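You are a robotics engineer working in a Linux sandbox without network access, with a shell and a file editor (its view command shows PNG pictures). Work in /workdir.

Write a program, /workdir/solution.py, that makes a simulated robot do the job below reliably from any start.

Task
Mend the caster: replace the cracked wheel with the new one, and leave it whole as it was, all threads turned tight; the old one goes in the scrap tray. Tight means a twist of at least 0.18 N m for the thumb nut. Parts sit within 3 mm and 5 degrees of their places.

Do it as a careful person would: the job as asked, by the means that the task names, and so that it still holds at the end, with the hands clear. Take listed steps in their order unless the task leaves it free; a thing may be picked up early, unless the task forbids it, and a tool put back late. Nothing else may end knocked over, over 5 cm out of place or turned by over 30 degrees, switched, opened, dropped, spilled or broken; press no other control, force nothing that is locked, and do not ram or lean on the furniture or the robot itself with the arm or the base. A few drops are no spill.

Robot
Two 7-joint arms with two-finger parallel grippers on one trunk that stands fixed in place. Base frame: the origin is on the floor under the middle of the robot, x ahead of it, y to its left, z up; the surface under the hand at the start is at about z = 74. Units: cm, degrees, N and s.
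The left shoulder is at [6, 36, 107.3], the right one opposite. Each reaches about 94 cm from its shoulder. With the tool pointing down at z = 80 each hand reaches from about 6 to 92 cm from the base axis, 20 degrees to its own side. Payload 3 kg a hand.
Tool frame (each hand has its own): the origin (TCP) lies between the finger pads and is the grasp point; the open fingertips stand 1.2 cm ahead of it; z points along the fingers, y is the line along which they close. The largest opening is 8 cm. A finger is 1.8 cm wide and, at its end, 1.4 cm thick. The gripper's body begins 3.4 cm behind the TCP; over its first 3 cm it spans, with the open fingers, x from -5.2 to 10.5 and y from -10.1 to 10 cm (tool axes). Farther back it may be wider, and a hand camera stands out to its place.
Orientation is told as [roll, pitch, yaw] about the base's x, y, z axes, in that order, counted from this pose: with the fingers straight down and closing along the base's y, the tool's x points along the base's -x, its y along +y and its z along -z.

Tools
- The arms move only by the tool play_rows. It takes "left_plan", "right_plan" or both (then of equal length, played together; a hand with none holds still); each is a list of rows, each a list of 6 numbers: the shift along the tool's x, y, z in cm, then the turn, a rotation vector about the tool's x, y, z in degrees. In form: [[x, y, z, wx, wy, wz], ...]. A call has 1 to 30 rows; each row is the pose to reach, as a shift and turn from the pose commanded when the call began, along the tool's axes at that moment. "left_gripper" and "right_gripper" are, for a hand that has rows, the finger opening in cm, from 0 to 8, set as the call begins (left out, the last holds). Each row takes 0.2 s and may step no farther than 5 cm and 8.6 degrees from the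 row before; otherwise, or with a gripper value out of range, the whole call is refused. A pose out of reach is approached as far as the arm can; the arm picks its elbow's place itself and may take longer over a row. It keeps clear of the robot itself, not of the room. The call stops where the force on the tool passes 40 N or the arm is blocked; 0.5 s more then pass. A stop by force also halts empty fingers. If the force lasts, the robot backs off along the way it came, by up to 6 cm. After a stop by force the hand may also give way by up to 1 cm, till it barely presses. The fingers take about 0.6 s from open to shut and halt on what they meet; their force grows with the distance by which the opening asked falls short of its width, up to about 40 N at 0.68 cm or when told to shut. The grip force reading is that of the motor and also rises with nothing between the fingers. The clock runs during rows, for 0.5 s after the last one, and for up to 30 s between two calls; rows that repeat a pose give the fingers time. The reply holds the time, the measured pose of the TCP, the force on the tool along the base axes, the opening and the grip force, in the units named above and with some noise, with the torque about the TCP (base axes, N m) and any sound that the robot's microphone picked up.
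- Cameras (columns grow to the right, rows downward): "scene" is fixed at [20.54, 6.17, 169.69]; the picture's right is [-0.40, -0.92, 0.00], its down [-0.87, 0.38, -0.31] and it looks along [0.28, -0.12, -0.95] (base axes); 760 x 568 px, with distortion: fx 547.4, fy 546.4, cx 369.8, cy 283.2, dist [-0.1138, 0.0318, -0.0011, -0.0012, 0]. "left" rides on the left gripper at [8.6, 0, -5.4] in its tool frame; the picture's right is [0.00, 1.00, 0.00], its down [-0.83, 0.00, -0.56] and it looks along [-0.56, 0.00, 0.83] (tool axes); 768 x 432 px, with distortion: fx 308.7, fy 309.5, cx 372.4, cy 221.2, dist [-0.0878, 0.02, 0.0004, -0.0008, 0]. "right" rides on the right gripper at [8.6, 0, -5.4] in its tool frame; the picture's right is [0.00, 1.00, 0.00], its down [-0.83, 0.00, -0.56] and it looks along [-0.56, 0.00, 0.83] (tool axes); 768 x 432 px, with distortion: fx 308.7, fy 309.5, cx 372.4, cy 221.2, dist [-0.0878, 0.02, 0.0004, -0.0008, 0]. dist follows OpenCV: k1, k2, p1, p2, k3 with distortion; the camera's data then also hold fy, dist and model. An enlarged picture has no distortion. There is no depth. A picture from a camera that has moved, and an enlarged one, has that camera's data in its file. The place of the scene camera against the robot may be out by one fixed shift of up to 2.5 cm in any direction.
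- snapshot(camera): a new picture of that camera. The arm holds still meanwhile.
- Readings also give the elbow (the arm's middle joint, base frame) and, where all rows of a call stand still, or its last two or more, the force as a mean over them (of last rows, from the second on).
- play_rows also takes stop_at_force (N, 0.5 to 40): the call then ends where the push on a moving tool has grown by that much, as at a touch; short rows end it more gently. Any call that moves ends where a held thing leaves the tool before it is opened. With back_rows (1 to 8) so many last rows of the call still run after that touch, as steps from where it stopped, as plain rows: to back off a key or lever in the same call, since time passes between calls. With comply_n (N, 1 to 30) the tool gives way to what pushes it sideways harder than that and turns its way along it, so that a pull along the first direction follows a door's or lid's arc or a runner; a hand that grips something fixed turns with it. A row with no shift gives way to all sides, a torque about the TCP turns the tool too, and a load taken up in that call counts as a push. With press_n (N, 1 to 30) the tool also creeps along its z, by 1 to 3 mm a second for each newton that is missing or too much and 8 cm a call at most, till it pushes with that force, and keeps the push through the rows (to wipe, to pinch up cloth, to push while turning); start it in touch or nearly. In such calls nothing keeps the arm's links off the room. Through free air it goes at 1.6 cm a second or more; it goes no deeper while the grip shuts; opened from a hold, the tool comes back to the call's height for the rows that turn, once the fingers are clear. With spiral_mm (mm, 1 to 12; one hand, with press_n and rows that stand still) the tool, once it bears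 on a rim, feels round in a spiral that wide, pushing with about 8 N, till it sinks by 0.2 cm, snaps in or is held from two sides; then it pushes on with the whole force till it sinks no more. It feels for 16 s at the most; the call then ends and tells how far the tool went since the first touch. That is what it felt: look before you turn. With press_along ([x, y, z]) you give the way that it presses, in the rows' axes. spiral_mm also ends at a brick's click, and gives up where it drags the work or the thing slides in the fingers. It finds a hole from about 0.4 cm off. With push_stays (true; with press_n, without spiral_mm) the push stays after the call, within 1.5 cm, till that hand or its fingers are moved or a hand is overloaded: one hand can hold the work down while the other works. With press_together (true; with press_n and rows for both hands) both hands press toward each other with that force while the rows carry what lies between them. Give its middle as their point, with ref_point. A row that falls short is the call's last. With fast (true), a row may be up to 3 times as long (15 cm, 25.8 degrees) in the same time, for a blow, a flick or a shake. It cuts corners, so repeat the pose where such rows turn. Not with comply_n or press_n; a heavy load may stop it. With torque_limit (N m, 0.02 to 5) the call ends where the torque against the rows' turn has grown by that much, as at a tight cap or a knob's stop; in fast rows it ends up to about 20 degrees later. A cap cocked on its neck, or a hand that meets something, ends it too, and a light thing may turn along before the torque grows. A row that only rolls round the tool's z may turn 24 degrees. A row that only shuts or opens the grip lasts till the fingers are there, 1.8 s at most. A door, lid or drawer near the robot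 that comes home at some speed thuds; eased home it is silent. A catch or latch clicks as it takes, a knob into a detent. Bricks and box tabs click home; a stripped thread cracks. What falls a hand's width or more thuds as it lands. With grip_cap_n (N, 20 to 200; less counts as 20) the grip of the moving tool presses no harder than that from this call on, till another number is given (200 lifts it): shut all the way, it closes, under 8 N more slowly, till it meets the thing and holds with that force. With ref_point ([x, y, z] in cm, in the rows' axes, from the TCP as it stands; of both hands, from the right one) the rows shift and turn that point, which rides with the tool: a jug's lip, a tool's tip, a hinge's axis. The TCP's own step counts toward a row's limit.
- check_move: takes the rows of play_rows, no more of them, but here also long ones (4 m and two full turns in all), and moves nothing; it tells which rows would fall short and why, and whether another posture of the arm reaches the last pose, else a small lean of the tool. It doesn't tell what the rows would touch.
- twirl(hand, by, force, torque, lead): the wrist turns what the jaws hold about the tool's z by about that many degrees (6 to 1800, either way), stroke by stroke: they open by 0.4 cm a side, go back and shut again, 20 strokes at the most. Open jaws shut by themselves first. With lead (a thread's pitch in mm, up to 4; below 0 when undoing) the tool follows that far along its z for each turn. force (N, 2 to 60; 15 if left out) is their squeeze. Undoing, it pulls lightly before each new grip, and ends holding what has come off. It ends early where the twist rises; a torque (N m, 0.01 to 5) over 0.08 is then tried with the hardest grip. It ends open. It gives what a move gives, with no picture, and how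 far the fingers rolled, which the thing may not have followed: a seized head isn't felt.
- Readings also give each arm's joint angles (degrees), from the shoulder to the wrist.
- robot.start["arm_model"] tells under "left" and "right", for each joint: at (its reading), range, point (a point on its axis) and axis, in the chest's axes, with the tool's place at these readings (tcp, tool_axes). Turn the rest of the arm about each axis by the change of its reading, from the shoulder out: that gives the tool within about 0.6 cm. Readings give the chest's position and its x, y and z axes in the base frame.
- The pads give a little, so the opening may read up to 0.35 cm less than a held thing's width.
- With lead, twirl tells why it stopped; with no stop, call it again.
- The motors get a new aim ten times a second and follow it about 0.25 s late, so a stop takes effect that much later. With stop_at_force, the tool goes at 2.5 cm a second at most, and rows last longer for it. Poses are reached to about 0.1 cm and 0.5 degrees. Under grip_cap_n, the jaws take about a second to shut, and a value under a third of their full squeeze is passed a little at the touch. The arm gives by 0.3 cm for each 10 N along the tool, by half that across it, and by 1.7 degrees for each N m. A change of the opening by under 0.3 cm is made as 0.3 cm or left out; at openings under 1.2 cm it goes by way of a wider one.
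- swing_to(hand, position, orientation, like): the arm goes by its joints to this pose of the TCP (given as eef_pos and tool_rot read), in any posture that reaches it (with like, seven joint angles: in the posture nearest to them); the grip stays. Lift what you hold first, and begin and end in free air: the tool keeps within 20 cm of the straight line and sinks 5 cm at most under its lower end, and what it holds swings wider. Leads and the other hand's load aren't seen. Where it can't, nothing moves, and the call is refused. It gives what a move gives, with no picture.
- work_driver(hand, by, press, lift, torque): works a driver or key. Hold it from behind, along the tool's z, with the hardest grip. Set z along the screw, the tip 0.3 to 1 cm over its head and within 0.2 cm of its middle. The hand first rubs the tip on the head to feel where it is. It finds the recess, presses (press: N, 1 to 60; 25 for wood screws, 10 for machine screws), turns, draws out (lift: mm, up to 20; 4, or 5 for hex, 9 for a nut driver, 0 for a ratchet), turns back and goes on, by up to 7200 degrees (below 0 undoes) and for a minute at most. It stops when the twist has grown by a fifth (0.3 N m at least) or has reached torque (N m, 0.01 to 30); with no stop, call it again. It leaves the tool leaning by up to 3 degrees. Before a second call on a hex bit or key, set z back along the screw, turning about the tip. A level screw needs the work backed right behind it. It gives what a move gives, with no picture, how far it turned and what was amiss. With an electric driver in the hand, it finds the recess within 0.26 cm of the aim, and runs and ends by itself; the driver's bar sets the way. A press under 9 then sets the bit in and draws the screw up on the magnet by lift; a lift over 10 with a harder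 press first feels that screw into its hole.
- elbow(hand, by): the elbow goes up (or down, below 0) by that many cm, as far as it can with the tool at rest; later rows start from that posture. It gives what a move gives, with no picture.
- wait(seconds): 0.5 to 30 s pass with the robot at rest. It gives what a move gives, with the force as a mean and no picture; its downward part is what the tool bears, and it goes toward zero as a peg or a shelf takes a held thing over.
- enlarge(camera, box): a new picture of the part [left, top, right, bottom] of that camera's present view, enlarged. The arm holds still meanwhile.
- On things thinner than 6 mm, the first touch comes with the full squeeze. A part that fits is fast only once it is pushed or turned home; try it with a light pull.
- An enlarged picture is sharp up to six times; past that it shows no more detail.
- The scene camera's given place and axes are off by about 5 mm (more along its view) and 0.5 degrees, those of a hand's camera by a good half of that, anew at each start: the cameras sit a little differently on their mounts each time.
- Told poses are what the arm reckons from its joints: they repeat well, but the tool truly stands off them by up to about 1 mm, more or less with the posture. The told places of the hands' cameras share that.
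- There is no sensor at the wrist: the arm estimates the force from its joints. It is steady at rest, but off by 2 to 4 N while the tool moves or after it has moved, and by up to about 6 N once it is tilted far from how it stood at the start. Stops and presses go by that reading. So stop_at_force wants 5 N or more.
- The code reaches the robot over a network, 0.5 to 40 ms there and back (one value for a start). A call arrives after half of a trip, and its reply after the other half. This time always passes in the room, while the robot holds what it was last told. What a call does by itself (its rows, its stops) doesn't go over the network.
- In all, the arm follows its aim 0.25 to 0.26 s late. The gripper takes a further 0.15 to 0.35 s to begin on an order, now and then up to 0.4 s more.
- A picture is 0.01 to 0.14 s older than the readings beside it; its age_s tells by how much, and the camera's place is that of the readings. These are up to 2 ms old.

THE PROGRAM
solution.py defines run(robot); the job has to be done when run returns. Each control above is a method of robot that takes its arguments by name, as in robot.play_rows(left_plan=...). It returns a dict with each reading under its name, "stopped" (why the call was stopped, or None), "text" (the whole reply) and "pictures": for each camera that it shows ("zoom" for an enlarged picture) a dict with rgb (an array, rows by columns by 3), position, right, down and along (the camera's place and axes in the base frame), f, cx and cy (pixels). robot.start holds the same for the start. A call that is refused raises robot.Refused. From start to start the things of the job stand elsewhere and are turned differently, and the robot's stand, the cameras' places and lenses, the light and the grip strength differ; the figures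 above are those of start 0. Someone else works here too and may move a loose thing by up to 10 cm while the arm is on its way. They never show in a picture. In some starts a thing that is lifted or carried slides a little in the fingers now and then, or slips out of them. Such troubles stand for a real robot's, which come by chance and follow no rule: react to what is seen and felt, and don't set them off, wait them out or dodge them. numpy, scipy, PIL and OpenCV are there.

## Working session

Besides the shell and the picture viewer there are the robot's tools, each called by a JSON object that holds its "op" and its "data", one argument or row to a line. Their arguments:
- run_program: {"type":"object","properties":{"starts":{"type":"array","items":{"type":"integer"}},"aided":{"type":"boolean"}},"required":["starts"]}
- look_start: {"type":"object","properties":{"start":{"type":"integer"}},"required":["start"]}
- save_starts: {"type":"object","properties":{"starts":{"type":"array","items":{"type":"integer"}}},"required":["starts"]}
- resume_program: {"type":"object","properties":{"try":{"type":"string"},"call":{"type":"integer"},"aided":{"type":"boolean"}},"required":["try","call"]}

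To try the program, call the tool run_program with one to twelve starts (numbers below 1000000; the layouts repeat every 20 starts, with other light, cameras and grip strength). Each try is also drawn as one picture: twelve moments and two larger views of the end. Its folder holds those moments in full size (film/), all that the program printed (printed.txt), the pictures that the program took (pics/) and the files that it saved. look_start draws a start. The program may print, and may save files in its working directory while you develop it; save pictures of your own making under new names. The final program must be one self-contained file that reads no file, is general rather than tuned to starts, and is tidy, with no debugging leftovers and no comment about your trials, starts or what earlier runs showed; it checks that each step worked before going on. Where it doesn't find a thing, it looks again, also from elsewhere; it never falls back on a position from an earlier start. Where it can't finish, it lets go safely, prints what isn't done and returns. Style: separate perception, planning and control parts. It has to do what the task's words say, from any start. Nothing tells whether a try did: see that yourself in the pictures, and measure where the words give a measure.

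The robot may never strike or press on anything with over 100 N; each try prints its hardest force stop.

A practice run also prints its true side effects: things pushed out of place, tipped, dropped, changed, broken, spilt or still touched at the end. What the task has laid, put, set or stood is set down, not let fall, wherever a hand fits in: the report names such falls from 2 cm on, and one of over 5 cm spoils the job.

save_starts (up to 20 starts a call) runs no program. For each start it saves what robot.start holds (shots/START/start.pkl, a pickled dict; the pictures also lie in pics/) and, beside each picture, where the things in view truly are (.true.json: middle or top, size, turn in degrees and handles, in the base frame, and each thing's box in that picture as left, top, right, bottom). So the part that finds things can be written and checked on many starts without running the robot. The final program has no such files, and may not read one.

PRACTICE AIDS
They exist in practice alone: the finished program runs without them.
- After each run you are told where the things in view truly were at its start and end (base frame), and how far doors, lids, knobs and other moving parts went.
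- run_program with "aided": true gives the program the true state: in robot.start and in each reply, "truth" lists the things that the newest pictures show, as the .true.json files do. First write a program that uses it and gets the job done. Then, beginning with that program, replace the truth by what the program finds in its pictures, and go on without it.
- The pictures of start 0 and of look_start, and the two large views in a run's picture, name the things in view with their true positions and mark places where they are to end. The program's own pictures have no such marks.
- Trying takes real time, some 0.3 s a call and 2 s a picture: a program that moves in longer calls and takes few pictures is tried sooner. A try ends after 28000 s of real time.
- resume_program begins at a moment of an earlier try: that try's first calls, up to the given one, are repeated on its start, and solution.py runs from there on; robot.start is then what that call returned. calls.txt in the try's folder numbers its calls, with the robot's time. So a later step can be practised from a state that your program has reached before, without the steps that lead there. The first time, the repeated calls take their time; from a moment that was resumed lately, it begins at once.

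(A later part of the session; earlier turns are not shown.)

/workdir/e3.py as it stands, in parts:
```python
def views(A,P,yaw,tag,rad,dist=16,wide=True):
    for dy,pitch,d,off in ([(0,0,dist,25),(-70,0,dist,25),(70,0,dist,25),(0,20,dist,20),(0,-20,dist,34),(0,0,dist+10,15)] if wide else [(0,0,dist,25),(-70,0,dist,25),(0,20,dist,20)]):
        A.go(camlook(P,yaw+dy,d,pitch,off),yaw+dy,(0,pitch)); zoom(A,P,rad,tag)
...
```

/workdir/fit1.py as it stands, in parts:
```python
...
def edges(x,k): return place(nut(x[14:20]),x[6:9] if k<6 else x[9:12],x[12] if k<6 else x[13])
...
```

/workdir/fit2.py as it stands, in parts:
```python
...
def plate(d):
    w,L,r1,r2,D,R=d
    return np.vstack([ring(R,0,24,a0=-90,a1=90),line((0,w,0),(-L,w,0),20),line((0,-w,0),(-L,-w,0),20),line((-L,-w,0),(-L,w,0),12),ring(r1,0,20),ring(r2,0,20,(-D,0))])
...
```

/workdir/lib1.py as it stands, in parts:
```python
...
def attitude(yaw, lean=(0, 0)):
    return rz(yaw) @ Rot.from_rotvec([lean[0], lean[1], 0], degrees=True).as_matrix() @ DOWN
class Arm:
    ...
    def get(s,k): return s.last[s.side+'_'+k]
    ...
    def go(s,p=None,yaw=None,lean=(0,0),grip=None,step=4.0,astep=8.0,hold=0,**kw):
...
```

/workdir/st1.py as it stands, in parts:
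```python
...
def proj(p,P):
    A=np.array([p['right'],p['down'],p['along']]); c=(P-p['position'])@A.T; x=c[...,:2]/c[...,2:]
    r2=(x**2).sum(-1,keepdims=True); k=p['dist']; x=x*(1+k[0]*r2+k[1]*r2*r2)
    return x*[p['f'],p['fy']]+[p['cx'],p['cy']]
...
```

```bash
cd /workdir; mkdir -p src; cat > src/a_head.py <<'EOF'
"""Mend the caster: swap its cracked wheel for the new one and tighten the thumb nut.

Lengths are in cm, angles in degrees. The file has five parts: geometry, models of the
things, perception, planning, control; the job itself comes last.
"""
from dataclasses import dataclass

import cv2
import numpy as np
from scipy.ndimage import map_coordinates
from scipy.optimize import least_squares
from scipy.spatial.transform import Rotation


class Trouble(Exception):
    """A step did not work."""


# ======================================================================================
# Geometry
# ======================================================================================

UP = np.array([0.0, 0.0, 1.0])


def turn(x=0.0, y=0.0, z=0.0):
    """The rotation matrix of a rotation vector."""
    return Rotation.from_rotvec([x, y, z], degrees=True).as_matrix()


def turn_vector(rot):
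    return Rotation.from_matrix(rot).as_rotvec(degrees=True)


def wrap(angle, period=360.0):
    return (angle + period / 2) % period - period / 2


def grid(spans, step):
    """Offsets on a regular grid that reaches each span to both sides."""
    axes = [step * np.arange(-round(span / step), round(span / step) + 1) for span in spans]
    return np.stack(np.meshgrid(*axes), -1).reshape(-1, len(spans))


class Pose:
    """A place and an attitude. The hand's pose has z up along the hand, and x pointing
    away from the camera."""

    def __init__(self, pos, rot=None):
        self.pos = np.array(pos, float)
        self.rot = np.eye(3) if rot is None else rot

    @classmethod
    def level(cls, pos, yaw):
        return cls(pos, turn(z=yaw))

    def __matmul__(self, other):
        return Pose(self.apply(other.pos), self.rot @ other.rot)

    def apply(self, points):
        return np.asarray(points, float) @ self.rot.T + self.pos

    def inverse(self):
        return Pose(-self.rot.T @ self.pos, self.rot.T)

    def raised(self, height):
        return Pose(self.pos + height * UP, self.rot)

    def nudged(self, change):
        return Pose(self.pos + change[:3], turn(*change[3:]) @ self.rot)

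    @property
    def yaw(self):
        """The twist about the vertical, apart from any lean."""
        rot = self.rot
        return np.degrees(np.arctan2(rot[1, 0] - rot[0, 1], rot[0, 0] + rot[1, 1]))

    @property
    def tilt(self):
        return np.degrees(np.arccos(np.clip(self.rot[2, 2], -1, 1)))


EOF
cat > src/b_models.py <<'EOF'
# ======================================================================================
# Models: edges are rows of a point and its tangent
# ======================================================================================

def arc(radius, z, count, x=0.0, start=0.0, end=360.0):
    a = np.radians(start + (np.arange(count) + 0.5) / count * (end - start))
    return np.c_[x + radius * np.cos(a), radius * np.sin(a), np.full(count, z),
                 -np.sin(a), np.cos(a), np.zeros(count)]


def polyline(corners, z, spacing):
    """Edges along the straight lines through these (x, y) corners."""
    rows = []
    for start, end in zip(corners[:-1], corners[1:]):
        start, span = np.array([*start, z]), np.append(np.subtract(end, start), 0.0)
        count = max(1, round(np.linalg.norm(span) / spacing))
        along = (np.arange(count)[:, None] + 0.5) / count
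        rows.append(np.c_[start + along * span, np.tile(span / np.linalg.norm(span), (count, 1))])
    return np.vstack(rows)


def rectangle(x0, x1, y0, y1, z, spacing):
    return polyline([(x0, y0), (x1, y0), (x1, y1), (x0, y1), (x0, y0)], z, spacing)


def dodecagon(radius, z, spacing):
    a = np.radians(np.arange(13) * 30.0)
    return polyline(radius * np.c_[np.cos(a), np.sin(a)], z, spacing)


def tongue(length, z, spacing):
    """The rounded end and the two sides of a fork plate."""
    return np.vstack([arc(1.39, z, round(4.4 / spacing), start=-90, end=90),
                      polyline([(0, 1.39), (-length, 1.39)], z, spacing),
                      polyline([(0, -1.39), (-length, -1.39)], z, spacing)])


def placed(edges, pose):
    return np.c_[pose.apply(edges[:, :3]), edges[:, 3:] @ pose.rot.T]


@dataclass(frozen=True, eq=False)
class Part:
    """A loose part. Its frame lies in its underside, on the axis of the axle's hole."""
    name: str
    edges: np.ndarray    # crisp edges of the top face
    outline: np.ndarray  # what shows from afar
    height: float
    width: float         # between the jaws
    radius: float        # of a circle round the grip point that holds the whole part
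    grip: tuple          # where the TCP goes
    seat: float          # height of the underside over the board when it is in the caster
    period: float        # it looks the same after this turn; 0 if it is round
    skin: tuple          # radii between which the top shows the part's colour
    warmth: tuple        # range of that colour's log(red / blue), against the board's


HUB = np.vstack([arc(1.3, 1.9, 48), arc(0.65, 1.9, 24)])
TYRE = np.vstack([arc(1.3, 1.9, 28), arc(0.65, 1.9, 14), arc(2.25, 1.0, 28)])
NEW_WHEEL = Part("new wheel", HUB, TYRE, 1.9, 4.5, 2.3, (0, 0, 1.4), 4.4, 0, (1.5, 2.0), (-0.25, 0.28))
OLD_WHEEL = Part("cracked wheel", HUB, TYRE, 1.9, 4.5, 2.3, (0, 0, 1.4), 4.4, 0, (1.5, 2.0), (0.28, 1.2))
PLATE_TOP = np.vstack([tongue(4.35, 0.9, 0.2), polyline([(-4.35, -1.39), (-4.35, 1.39)], 0.9, 0.2),
                       arc(0.355, 0.9, 16), arc(0.3, 0.9, 16, x=-3.6)])
PLATE = Part("side plate", PLATE_TOP, PLATE_TOP, 0.9, 2.8, 3.2, (-1.6, 0, 1.4), 6.4, 360, (0.6, 1.1), (0.12, 1.1))
NUT_TOP = np.vstack([dodecagon(1.2, 1.6, 0.2), dodecagon(1.35, 1.49, 0.2),
                     dodecagon(0.438, 1.6, 0.11), dodecagon(0.334, 1.495, 0.09)])
NUT = Part("thumb nut", NUT_TOP, np.vstack([arc(1.3, 1.5, 36), arc(0.35, 1.5, 12)]),
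           1.6, 2.6, 1.4, (0, 0, 1.6), 7.3, 30, (0.6, 1.1), (0.5, 3.0))
THREAD_PITCH_MM = 1.0

# The caster's frame lies on the board under the axle, with x pointing away from the vise.
STUD_TIP = 8.2
VISE_OUTLINE = np.vstack([
    rectangle(-10.8, -4.7, -2.58, 2.58, 7.8, 0.4), tongue(4.3, 7.3, 0.5),
    rectangle(-13.5, -1.9, -6.05, 7.55, 0.5, 0.9), polyline([(-12.3, 9.25), (-4.7, 9.25)], 3.6, 0.6)])
VISE_FRONT = polyline([(-4.5, -6.05), (-1.9, -6.05), (-1.9, -2.5)], 0.5, 0.4), \
    polyline([(-1.9, 2.5), (-1.9, 7.55)], 0.5, 0.4)
STUD = arc(0.2, STUD_TIP, 16)
STEP = polyline([(-3.6, 1.39), (-2.86, 1.39), (-2.86, -1.39), (-3.6, -1.39)], 6.33, 0.2)
LOWER_FORK = tongue(2.6, 4.3, 0.2)
VISE_BOXES = (  # x from, x to, y from, y to, top
    (-13.5, -1.9, -6.1, 7.6, 0.8), (-11.2, -5.2, -4.5, 4.5, 5.7), (-11.2, -5.2, -4.5, 7.1, 2.0),
    (-10.8, -4.4, -2.6, 2.6, 7.8), (-9.6, -6.7, 4.4, 7.1, 5.8), (-12.3, -4.7, 8.9, 9.6, 4.0),
    (-8.9, -7.7, 7.0, 10.0, 4.2), (-4.5, 1.4, -1.4, 1.4, 7.3), (-2.3, 2.3, -2.3, 2.3, 6.3),
    (-0.4, 0.4, -0.4, 0.4, STUD_TIP))

BOARD_Z = 74.9  # roughly; the true height is measured
TRAY_HALF, TRAY_RIM, TRAY_FLOOR = 6.0, 2.2, 0.4
FINGERTIP = 1.2
CAMERA_IN_HAND = np.array([-8.6, 0.0, 5.4])


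EOF
cat > src/c_percept.py <<'EOF'
# ======================================================================================
# Perception
# ======================================================================================

class EdgeMap:
    """Colour gradients of a picture, each channel measured against its own grain."""

    def __init__(self, rgb, blur):
        red, green, blue = np.sqrt(rgb.astype(np.float32) + 4).transpose(2, 0, 1)
        self.tensor = 0
        for channel in ((red + green + blue) / 3, red - green, (red + green) / 2 - blue):
            smooth = cv2.GaussianBlur(channel, (0, 0), blur)
            gx, gy = cv2.Sobel(smooth, cv2.CV_32F, 1, 0), cv2.Sobel(smooth, cv2.CV_32F, 0, 1)
            size = np.hypot(gx, gy)
            grain = np.median(size[size > 1e-4]) if size.max() > 1e-4 else 1.0
            self.tensor = self.tensor + np.stack([gx * gx, gx * gy, gy * gy]) / grain ** 2
        xx, xy, yy = self.tensor
        window = np.ones((2 * round(1.5 * blur) + 1,) * 2, np.uint8)
        energy = np.sqrt((xx + yy) * cv2.dilate(xx + yy, window)) + 16
        self.cos2, self.sin2 = (xx - yy) / energy, 2 * xy / energy

    def agreement(self, pixels, normals):
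        """The mean fit, up to 1, of the picture's edges to a model's; pixels may be stacked."""
        height, width = self.cos2.shape
        col, row = np.rint(pixels[..., 0]).astype(int), np.rint(pixels[..., 1]).astype(int)
        inside = (col >= 0) & (col < width) & (row >= 0) & (row < height)
        index = np.where(inside, row * width + col, 0)
        nx, ny = normals.T
        fit = self.cos2.ravel()[index] * (nx * nx - ny * ny) + self.sin2.ravel()[index] * 2 * nx * ny
        return (fit * inside).mean(-1)

    def offsets(self, pixels, normals, reach):
        """How far along each normal the likeliest edge lies; NaN where there is none."""
        steps = np.arange(-reach - 0.5, reach + 0.6, 0.5)
        at = pixels[:, None] + normals[:, None] * steps[:, None]
        xx, xy, yy = (map_coordinates(layer, [at[..., 1], at[..., 0]], order=1) for layer in self.tensor)
        nx, ny = normals[:, :1], normals[:, 1:]
        across = np.sqrt(np.maximum(xx * nx * nx + 2 * xy * nx * ny + yy * ny * ny, 0))
        before, here, after = across[:, :-2], across[:, 1:-1], across[:, 2:]
        peak = (here >= before) & (here > after) & (here > 3.5) & (here ** 2 > 0.8 * (xx + yy)[:, 1:-1])
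        merit = peak * np.sqrt(here) * np.exp(-0.5 * (steps[1:-1] / (0.6 * reach)) ** 2)
        best = np.arange(len(pixels)), merit.argmax(1)
        bend = np.minimum(before[best] - 2 * here[best] + after[best], -1e-6)
        offset = steps[1:-1][best[1]] + 0.25 * (before[best] - after[best]) / bend
        return np.where(merit[best] > 0, offset, np.nan)


class View:
    """A picture with its camera; mount is the camera's shift and turn from its told pose."""

    def __init__(self, picture, mount):
        self.rgb = picture["rgb"]
        left, _, right = np.linalg.svd(np.array([picture[k] for k in ("right", "down", "along")], float).T)
        self.told = Pose(picture["position"], left @ right)
        self.focal = np.array([picture["f"], picture.get("fy", picture["f"])])
        self.centre = np.array([picture["cx"], picture["cy"]])
        self.dist = picture.get("dist")
        self.maps = {}
        self.remount(mount)

    def remount(self, mount):
        self.camera = self.told @ Pose(mount[:3], turn(*mount[3:]))

    def project(self, points):
        local = (np.asarray(points, float) - self.camera.pos) @ self.camera.rot
        flat = local[..., :2] / np.maximum(local[..., 2:], 0.1)
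        if self.dist is not None:
            k1, k2, p1, p2, k3 = self.dist
            x, y = flat[..., 0], flat[..., 1]
            r2 = np.minimum(x * x + y * y, 4.0)
            gain = 1 + r2 * (k1 + r2 * (k2 + r2 * k3))
            flat = np.stack([x * gain + 2 * p1 * x * y + p2 * (r2 + 2 * x * x),
                             y * gain + 2 * p2 * x * y + p1 * (r2 + 2 * y * y)], -1)
        return flat * self.focal + self.centre

    def project_edges(self, edges):
        pixels = self.project(edges[:, :3])
        tangents = self.project(edges[:, :3] + 0.01 * edges[:, 3:]) - pixels
        tangents /= np.linalg.norm(tangents, axis=1, keepdims=True) + 1e-9
        return pixels, np.c_[tangents[:, 1], -tangents[:, 0]]

    def pixels_per_cm(self, point):
        return self.focal[0] / max((point - self.camera.pos) @ self.camera.rot[:, 2], 1.0)

    def edge_map(self, blur):
        blur = max(1.0, round(2 * blur) / 2)
        if blur not in self.maps:
            self.maps[blur] = EdgeMap(self.rgb, blur)
        return self.maps[blur]

    def colours(self, points):
        """The colours that the picture shows at these points; NaN outside it."""
        pixels = self.project(points).astype(np.float32).reshape(-1, points.shape[-2], 2)
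        rgb = cv2.remap(self.rgb.astype(np.float32), pixels, None, cv2.INTER_LINEAR, borderValue=(np.nan,) * 3)
        return rgb.reshape(points.shape)


def chroma(rgb):
    """Greenness and warmth of colours, as log ratios that shade does not change."""
    red, green, blue = np.moveaxis(np.log(rgb + 2.0), -1, 0)
    return green - (red + blue) / 2, red - blue


@dataclass
class Fit:
    pose: Pose
    support: float  # the share of the model's edges that the picture shows


def search(view, edges, centre, attitudes, offsets, step):
    """The best pose among all these attitudes and offsets (about step apart), and its score."""
    edge_map = view.edge_map(0.55 * step * view.pixels_per_cm(centre))
    best_pose, best_score = None, -np.inf
    for rot in attitudes:
        model = placed(edges, Pose(centre, rot))
        scores = edge_map.agreement(view.project(model[:, :3] + offsets[:, None]), view.project_edges(model)[1])
        if scores.max() > best_score:
            best_pose, best_score = Pose(centre + offsets[scores.argmax()], rot), scores.max()
    return best_pose, best_score


def match(view, model, reach):
    """For a placed model: which edges the picture shows within reach, where, and their normals."""
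    pixels, normals = view.project_edges(model)
    offsets = view.edge_map(1.5).offsets(pixels, normals, reach)
    seen = ~np.isnan(offsets)
    return seen, pixels[seen] + normals[seen] * offsets[seen, None], normals[seen]


def misfit(view, model, matches):
    seen, pixels, normals = matches
    return ((view.project(model[seen, :3]) - pixels) * normals).sum(1)


def refine(view, edges, pose, slack, reaches=(9, 6, 4, 3, 2)):
    """Pull a model onto the picture's edges; slack tells how far each of six freedoms may go."""
    change, slack = np.zeros(6), np.array(slack, float)
    for reach in reaches:
        matches = match(view, placed(edges, pose.nudged(change * slack)), reach)
        change = least_squares(
            lambda c: np.r_[misfit(view, placed(edges, pose.nudged(c * slack)), matches), c],
            change, loss="soft_l1", f_scale=reach / 3, max_nfev=12).x
    pose = pose.nudged(change * slack)
    return Fit(pose, match(view, placed(edges, pose), 2)[0].mean())


def yaws_about(yaw, span, step):
    return [turn(z=yaw + offset) for offset in grid([span], step)[:, 0]]


def fit_level(view, edges, guess, spans, yaw_span, period=360):
    """Fit a thing that lies level, within spans (along x, y, z) and yaw_span of a guess."""
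    yaw_span = min(yaw_span, period / 2)
    sight = guess.apply(edges[:, :3].mean(0)) - view.camera.pos
    along_sight = np.array([[1, 0, 0], [0, 1, 0], sight / sight[2]])
    rough = grid([spans[0], spans[1], spans[2] / 2.5], 0.14) * [1, 1, 2.5]
    pose, _ = search(view, edges[::2], guess.pos, yaws_about(guess.yaw, yaw_span, 3 if period > 30 else 7.5),
                     rough @ along_sight, 0.14)
    fine = grid([0.15, 0.15, min(spans[2], 0.3) / 3], 0.05) * [1, 1, 3]
    pose, _ = search(view, edges, pose.pos, yaws_about(pose.yaw, min(yaw_span, 4), 1 if period > 30 else 4),
                     fine @ along_sight, 0.05)
    return refine(view, edges, pose, (1, 1, max(spans[2], 0.001), 0, 0, 10 if period else 0))


def calibrate(views, nuts):
    """The camera's mount and the nut's pose, from the nut as fitted in several views."""
    told = Pose.level(np.median([nut.pos for nut in nuts], axis=0), nuts[0].yaw)
    matches = [match(view, placed(NUT.edges, Pose.level(nut.pos, nut.yaw - wrap(nut.yaw - told.yaw, 30))), 2)
               for view, nut in zip(views, nuts)]
    return told, matches


EOF
cat > t1.py <<'EOF'
import pickle,time,json
exec(''.join(open(f'src/{n}.py').read() for n in ('a_head','b_models','c_percept')))
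np.set_printoptions(suppress=True,linewidth=220,precision=2)
def T(tr,n): return [t for t in tr if t['name']==n and 'centre' in t][0]
for s in [0,2,3,4,5,6,7,8,11,13,16,18]:
    S=pickle.load(open(f'runs/010_start{s}/shots.pkl','rb')); tr=sum([json.load(open(f'shots/{s}/pics/000_{c}.true.json'))['things'] for c in ('scene','left','right')],[])
    n=np.array(T(tr,'thumb nut')['centre'])-[0,0,.8]; V=[View(x['pic'],np.zeros(6)) for x in S[4:]]
    t0=time.time(); F=[fit_level(v,NUT.edges,Pose(n),(1,1,1),15,30) for v in V]; t1=time.time()
    M=[match(v,placed(NUT.edges,f.pose),2) for v,f in zip(V,F)]
    for freef in (0,1):
        f0=[v.focal.copy() for v in V]
        def res(x):
            r=[]
            for v,f,m,ff in zip(V,F,M,f0):
                v.remount(x[:6]); v.focal=ff*(1+x[9]*0.01*freef); r.append(misfit(v,placed(NUT.edges,Pose(n+x[6:9],f.pose.rot)),m)/3)
            return np.r_[np.concatenate(r),x[:6]/.3,x[9]*.1]
        o=least_squares(res,np.zeros(10)); 
        print(s,np.array([f.support for f in F]) if not freef else '   ',o.x,'rms',(o.fun.std()*3).round(2),round(t1-t0,1))
EOF
python3 t1.py
```

```text
0 [0.94 0.94 0.89 0.96 0.94 0.92] [-0.15 -0.15  0.63  0.05  0.05  0.06  0.03  0.03  0.07  0.  ] rms 0.79 0.6
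0     [-0.15 -0.15  0.67  0.03  0.05  0.07  0.03  0.03  0.07 -0.31] rms 0.79 0.6
2 [0.93 0.97 0.78 0.91 0.91 0.94] [ 0.07  0.07 -0.49 -0.04  0.17 -0.43 -0.05 -0.03  0.14  0.  ] rms 0.69 0.5
2     [ 0.07  0.06 -0.42 -0.07  0.17 -0.43 -0.05 -0.02  0.14 -0.47] rms 0.69 0.5
3 [1.   0.92 0.87 0.96 0.98 0.94] [-0.03  0.01  0.05 -0.09 -0.06 -0.33 -0.01  0.09  0.08  0.  ] rms 0.93 0.5
3     [-0.03  0.04 -0.28  0.07 -0.06 -0.33 -0.01  0.09  0.08  2.52] rms 0.86 0.5
4 [1.   0.98 0.84 0.98 0.93 0.96] [-0.19 -0.01  0.38  0.18  0.43 -0.5   0.05 -0.08  0.16  0.  ] rms 0.88 0.5
4     [-0.19 -0.    0.32  0.21  0.43 -0.5   0.05 -0.08  0.16  0.4 ] rms 0.88 0.5
5 [0.98 0.94 0.85 0.97 0.94 0.95] [-0.39 -0.05  0.04  0.07 -0.12  0.28 -0.03  0.09  0.13  0.  ] rms 0.91 0.5
5     [-0.38 -0.07  0.32 -0.06 -0.14  0.27 -0.03  0.09  0.12 -2.1 ] rms 0.86 0.5
6 [0.93 0.9  0.88 0.89 0.9  0.95] [ 0.12 -0.   -0.24 -0.2   0.4  -0.4   0.01  0.02  0.13  0.  ] rms 0.9 0.5
6     [ 0.12  0.01 -0.46 -0.11  0.39 -0.4   0.01  0.02  0.13  1.63] rms 0.87 0.5
7 [0.86 0.88 0.88 0.86 0.88 0.94] [ 0.   -0.08  0.22 -0.03  0.07  0.42  0.09 -0.05  0.14  0.  ] rms 0.76 0.5
7     [ 0.   -0.07  0.11  0.02  0.07  0.42  0.08 -0.05  0.14  0.84] rms 0.75 0.5
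8 [0.98 0.97 0.82 0.97 0.89 0.9 ] [ 0.06 -0.01 -0.07  0.28 -0.4   0.65 -0.02 -0.02  0.1   0.  ] rms 0.86 0.5
8     [ 0.06 -0.03  0.17  0.17 -0.41  0.65 -0.02 -0.02  0.1  -1.83] rms 0.82 0.5
11 [0.97 0.9  0.91 0.9  0.85 0.92] [-0.06 -0.06  0.18  0.12  0.13  0.08  0.   -0.04  0.08  0.  ] rms 0.87 0.5
11     [-0.06 -0.06  0.16  0.13  0.13  0.08  0.   -0.04  0.08  0.13] rms 0.87 0.5
13 [0.97 0.97 0.83 0.98 0.92 0.97] [-0.02 -0.12  0.01 -0.02  0.1   0.09 -0.01 -0.09  0.08  0.  ] rms 0.99 0.5
13     [-0.01 -0.15  0.32 -0.16  0.09  0.1  -0.01 -0.09  0.07 -2.32] rms 0.94 0.5
16 [0.98 0.98 0.84 0.95 0.82 0.93] [ 0.05 -0.2  -0.11 -0.33  0.59 -0.07  0.05 -0.03  0.05  0.  ] rms 0.9 0.5
16     [ 0.05 -0.21  0.05 -0.4   0.61 -0.07  0.05 -0.03  0.05 -1.18] rms 0.89 0.5
18 [0.94 0.94 0.93 0.9  0.94 0.96] [-0.05 -0.09  0.   -0.17 -0.09 -0.17  0.04 -0.01  0.11  0.  ] rms 0.82 0.5
18     [-0.05 -0.09  0.1  -0.22 -0.09 -0.17  0.04 -0.01  0.11 -0.75] rms 0.81 0.5
```

```bash
cd /workdir && ls -la && cat src/a_head.py && cat src/b_models.py
```

```text
total 120
drwxr-xr-x  8 agent agent 4096 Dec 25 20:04 .
drwxr-xr-x 22 root  root  4096 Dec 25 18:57 ..
-rw-r--r--  1 agent agent  875 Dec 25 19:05 e1.py
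-rw-r--r--  1 agent agent  864 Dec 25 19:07 e2.py
-rw-r--r--  1 agent agent 2598 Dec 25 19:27 e3.py
-rw-r--r--  1 agent agent  577 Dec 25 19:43 e4.py
-rw-r--r--  1 agent agent 1334 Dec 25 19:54 e5.py
-rw-r--r--  1 agent agent  387 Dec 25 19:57 e6.py
-rw-r--r--  1 agent agent 1014 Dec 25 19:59 e7.py
-rw-r--r--  1 agent agent 1564 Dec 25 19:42 fit1.py
-rw-r--r--  1 agent agent 1803 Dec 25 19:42 fit2.py
-rw-r--r--  1 agent agent 1618 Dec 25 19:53 fit3.py
-rw-r--r--  1 agent agent  743 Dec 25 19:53 fit4.py
-rw-r--r--  1 agent agent  802 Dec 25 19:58 fit5.py
-rw-r--r--  1 agent agent 2793 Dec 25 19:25 lib0.py
-rw-r--r--  1 agent agent 4071 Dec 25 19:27 lib1.py
-rw-r--r--  1 agent agent  640 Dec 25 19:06 mont.py
-rw-r--r--  1 agent agent  591 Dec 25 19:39 mshots.py
drwxr-xr-x  2 agent agent 4096 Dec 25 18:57 pics
drwxr-xr-x 22 agent agent 4096 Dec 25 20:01 runs
drwxr-xr-x 22 agent agent 4096 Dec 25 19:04 shots
-rw-r--r--  1 agent agent 5085 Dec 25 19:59 solution.py
drwxr-xr-x  2 agent agent 4096 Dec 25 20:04 src
-rw-r--r--  1 agent agent 1717 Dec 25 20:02 st1.py
drwxr-xr-x  3 agent agent 4096 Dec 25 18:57 start0
-rw-r--r--  1 agent agent 1221 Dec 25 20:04 t1.py
drwxr-xr-x  2 agent agent 4096 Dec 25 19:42 tmp
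-rw-r--r--  1 agent agent 4105 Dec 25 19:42 vis0.py
"""Mend the caster: swap its cracked wheel for the new one and tighten the thumb nut.

Lengths are in cm, angles in degrees. The file has five parts: geometry, models of the
things, perception, planning, control; the job itself comes last.
"""
from dataclasses import dataclass

import cv2
import numpy as np
from scipy.ndimage import map_coordinates
from scipy.optimize import least_squares
from scipy.spatial.transform import Rotation


class Trouble(Exception):
    """A step did not work."""


# ======================================================================================
# Geometry
# ======================================================================================

UP = np.array([0.0, 0.0, 1.0])


def turn(x=0.0, y=0.0, z=0.0):
    """The rotation matrix of a rotation vector."""
    return Rotation.from_rotvec([x, y, z], degrees=True).as_matrix()


def turn_vector(rot):
    return Rotation.from_matrix(rot).as_rotvec(degrees=True)


def wrap(angle, period=360.0):
    return (angle + period / 2) % period - period / 2


def grid(spans, step):
    """Offsets on a regular grid that reaches each span to both sides."""
    axes = [step * np.arange(-round(span / step), round(span / step) + 1) for span in spans]
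    return np.stack(np.meshgrid(*axes), -1).reshape(-1, len(spans))


class Pose:
    """A place and an attitude. The hand's pose has z up along the hand, and x pointing
    away from the camera."""

    def __init__(self, pos, rot=None):
        self.pos = np.array(pos, float)
        self.rot = np.eye(3) if rot is None else rot

    @classmethod
    def level(cls, pos, yaw):
        return cls(pos, turn(z=yaw))

    def __matmul__(self, other):
        return Pose(self.apply(other.pos), self.rot @ other.rot)

    def apply(self, points):
        return np.asarray(points, float) @ self.rot.T + self.pos

    def inverse(self):
        return Pose(-self.rot.T @ self.pos, self.rot.T)

    def raised(self, height):
        return Pose(self.pos + height * UP, self.rot)

    def nudged(self, change):
        return Pose(self.pos + change[:3], turn(*change[3:]) @ self.rot)

    @property
    def yaw(self):
        """The twist about the vertical, apart from any lean."""
        rot = self.rot
        return np.degrees(np.arctan2(rot[1, 0] - rot[0, 1], rot[0, 0] + rot[1, 1]))

    @property
    def tilt(self):
        return np.degrees(np.arccos(np.clip(self.rot[2, 2], -1, 1)))


# ======================================================================================
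# Models: edges are rows of a point and its tangent
# ======================================================================================

def arc(radius, z, count, x=0.0, start=0.0, end=360.0):
    a = np.radians(start + (np.arange(count) + 0.5) / count * (end - start))
    return np.c_[x + radius * np.cos(a), radius * np.sin(a), np.full(count, z),
                 -np.sin(a), np.cos(a), np.zeros(count)]


def polyline(corners, z, spacing):
    """Edges along the straight lines through these (x, y) corners."""
    rows = []
    for start, end in zip(corners[:-1], corners[1:]):
        start, span = np.array([*start, z]), np.append(np.subtract(end, start), 0.0)
        count = max(1, round(np.linalg.norm(span) / spacing))
        along = (np.arange(count)[:, None] + 0.5) / count
        rows.append(np.c_[start + along * span, np.tile(span / np.linalg.norm(span), (count, 1))])
    return np.vstack(rows)


def rectangle(x0, x1, y0, y1, z, spacing):
    return polyline([(x0, y0), (x1, y0), (x1, y1), (x0, y1), (x0, y0)], z, spacing)


def dodecagon(radius, z, spacing):
    a = np.radians(np.arange(13) * 30.0)
    return polyline(radius * np.c_[np.cos(a), np.sin(a)], z, spacing)


def tongue(length, z, spacing):
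    """The rounded end and the two sides of a fork plate."""
    return np.vstack([arc(1.39, z, round(4.4 / spacing), start=-90, end=90),
                      polyline([(0, 1.39), (-length, 1.39)], z, spacing),
                      polyline([(0, -1.39), (-length, -1.39)], z, spacing)])


def placed(edges, pose):
    return np.c_[pose.apply(edges[:, :3]), edges[:, 3:] @ pose.rot.T]


@dataclass(frozen=True, eq=False)
class Part:
    """A loose part. Its frame lies in its underside, on the axis of the axle's hole."""
    name: str
    edges: np.ndarray    # crisp edges of the top face
    outline: np.ndarray  # what shows from afar
    height: float
    width: float         # between the jaws
    radius: float        # of a circle round the grip point that holds the whole part
    grip: tuple          # where the TCP goes
    seat: float          # height of the underside over the board when it is in the caster
    period: float        # it looks the same after this turn; 0 if it is round
    skin: tuple          # radii between which the top shows the part's colour
    warmth: tuple        # range of that colour's log(red / blue), against the board's


HUB = np.vstack([arc(1.3, 1.9, 48), arc(0.65, 1.9, 24)])
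TYRE = np.vstack([arc(1.3, 1.9, 28), arc(0.65, 1.9, 14), arc(2.25, 1.0, 28)])
NEW_WHEEL = Part("new wheel", HUB, TYRE, 1.9, 4.5, 2.3, (0, 0, 1.4), 4.4, 0, (1.5, 2.0), (-0.25, 0.28))
OLD_WHEEL = Part("cracked wheel", HUB, TYRE, 1.9, 4.5, 2.3, (0, 0, 1.4), 4.4, 0, (1.5, 2.0), (0.28, 1.2))
PLATE_TOP = np.vstack([tongue(4.35, 0.9, 0.2), polyline([(-4.35, -1.39), (-4.35, 1.39)], 0.9, 0.2),
                       arc(0.355, 0.9, 16), arc(0.3, 0.9, 16, x=-3.6)])
PLATE = Part("side plate", PLATE_TOP, PLATE_TOP, 0.9, 2.8, 3.2, (-1.6, 0, 1.4), 6.4, 360, (0.6, 1.1), (0.12, 1.1))
NUT_TOP = np.vstack([dodecagon(1.2, 1.6, 0.2), dodecagon(1.35, 1.49, 0.2),
                     dodecagon(0.438, 1.6, 0.11), dodecagon(0.334, 1.495, 0.09)])
NUT = Part("thumb nut", NUT_TOP, np.vstack([arc(1.3, 1.5, 36), arc(0.35, 1.5, 12)]),
           1.6, 2.6, 1.4, (0, 0, 1.6), 7.3, 30, (0.6, 1.1), (0.5, 3.0))
THREAD_PITCH_MM = 1.0

# The caster's frame lies on the board under the axle, with x pointing away from the vise.
STUD_TIP = 8.2
VISE_OUTLINE = np.vstack([
    rectangle(-10.8, -4.7, -2.58, 2.58, 7.8, 0.4), tongue(4.3, 7.3, 0.5),
    rectangle(-13.5, -1.9, -6.05, 7.55, 0.5, 0.9), polyline([(-12.3, 9.25), (-4.7, 9.25)], 3.6, 0.6)])
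VISE_FRONT = polyline([(-4.5, -6.05), (-1.9, -6.05), (-1.9, -2.5)], 0.5, 0.4), \
    polyline([(-1.9, 2.5), (-1.9, 7.55)], 0.5, 0.4)
STUD = arc(0.2, STUD_TIP, 16)
STEP = polyline([(-3.6, 1.39), (-2.86, 1.39), (-2.86, -1.39), (-3.6, -1.39)], 6.33, 0.2)
LOWER_FORK = tongue(2.6, 4.3, 0.2)
VISE_BOXES = (  # x from, x to, y from, y to, top
    (-13.5, -1.9, -6.1, 7.6, 0.8), (-11.2, -5.2, -4.5, 4.5, 5.7), (-11.2, -5.2, -4.5, 7.1, 2.0),
    (-10.8, -4.4, -2.6, 2.6, 7.8), (-9.6, -6.7, 4.4, 7.1, 5.8), (-12.3, -4.7, 8.9, 9.6, 4.0),
    (-8.9, -7.7, 7.0, 10.0, 4.2), (-4.5, 1.4, -1.4, 1.4, 7.3), (-2.3, 2.3, -2.3, 2.3, 6.3),
    (-0.4, 0.4, -0.4, 0.4, STUD_TIP))

BOARD_Z = 74.9  # roughly; the true height is measured
TRAY_HALF, TRAY_RIM, TRAY_FLOOR = 6.0, 2.2, 0.4
FINGERTIP = 1.2
CAMERA_IN_HAND = np.array([-8.6, 0.0, 5.4])
```

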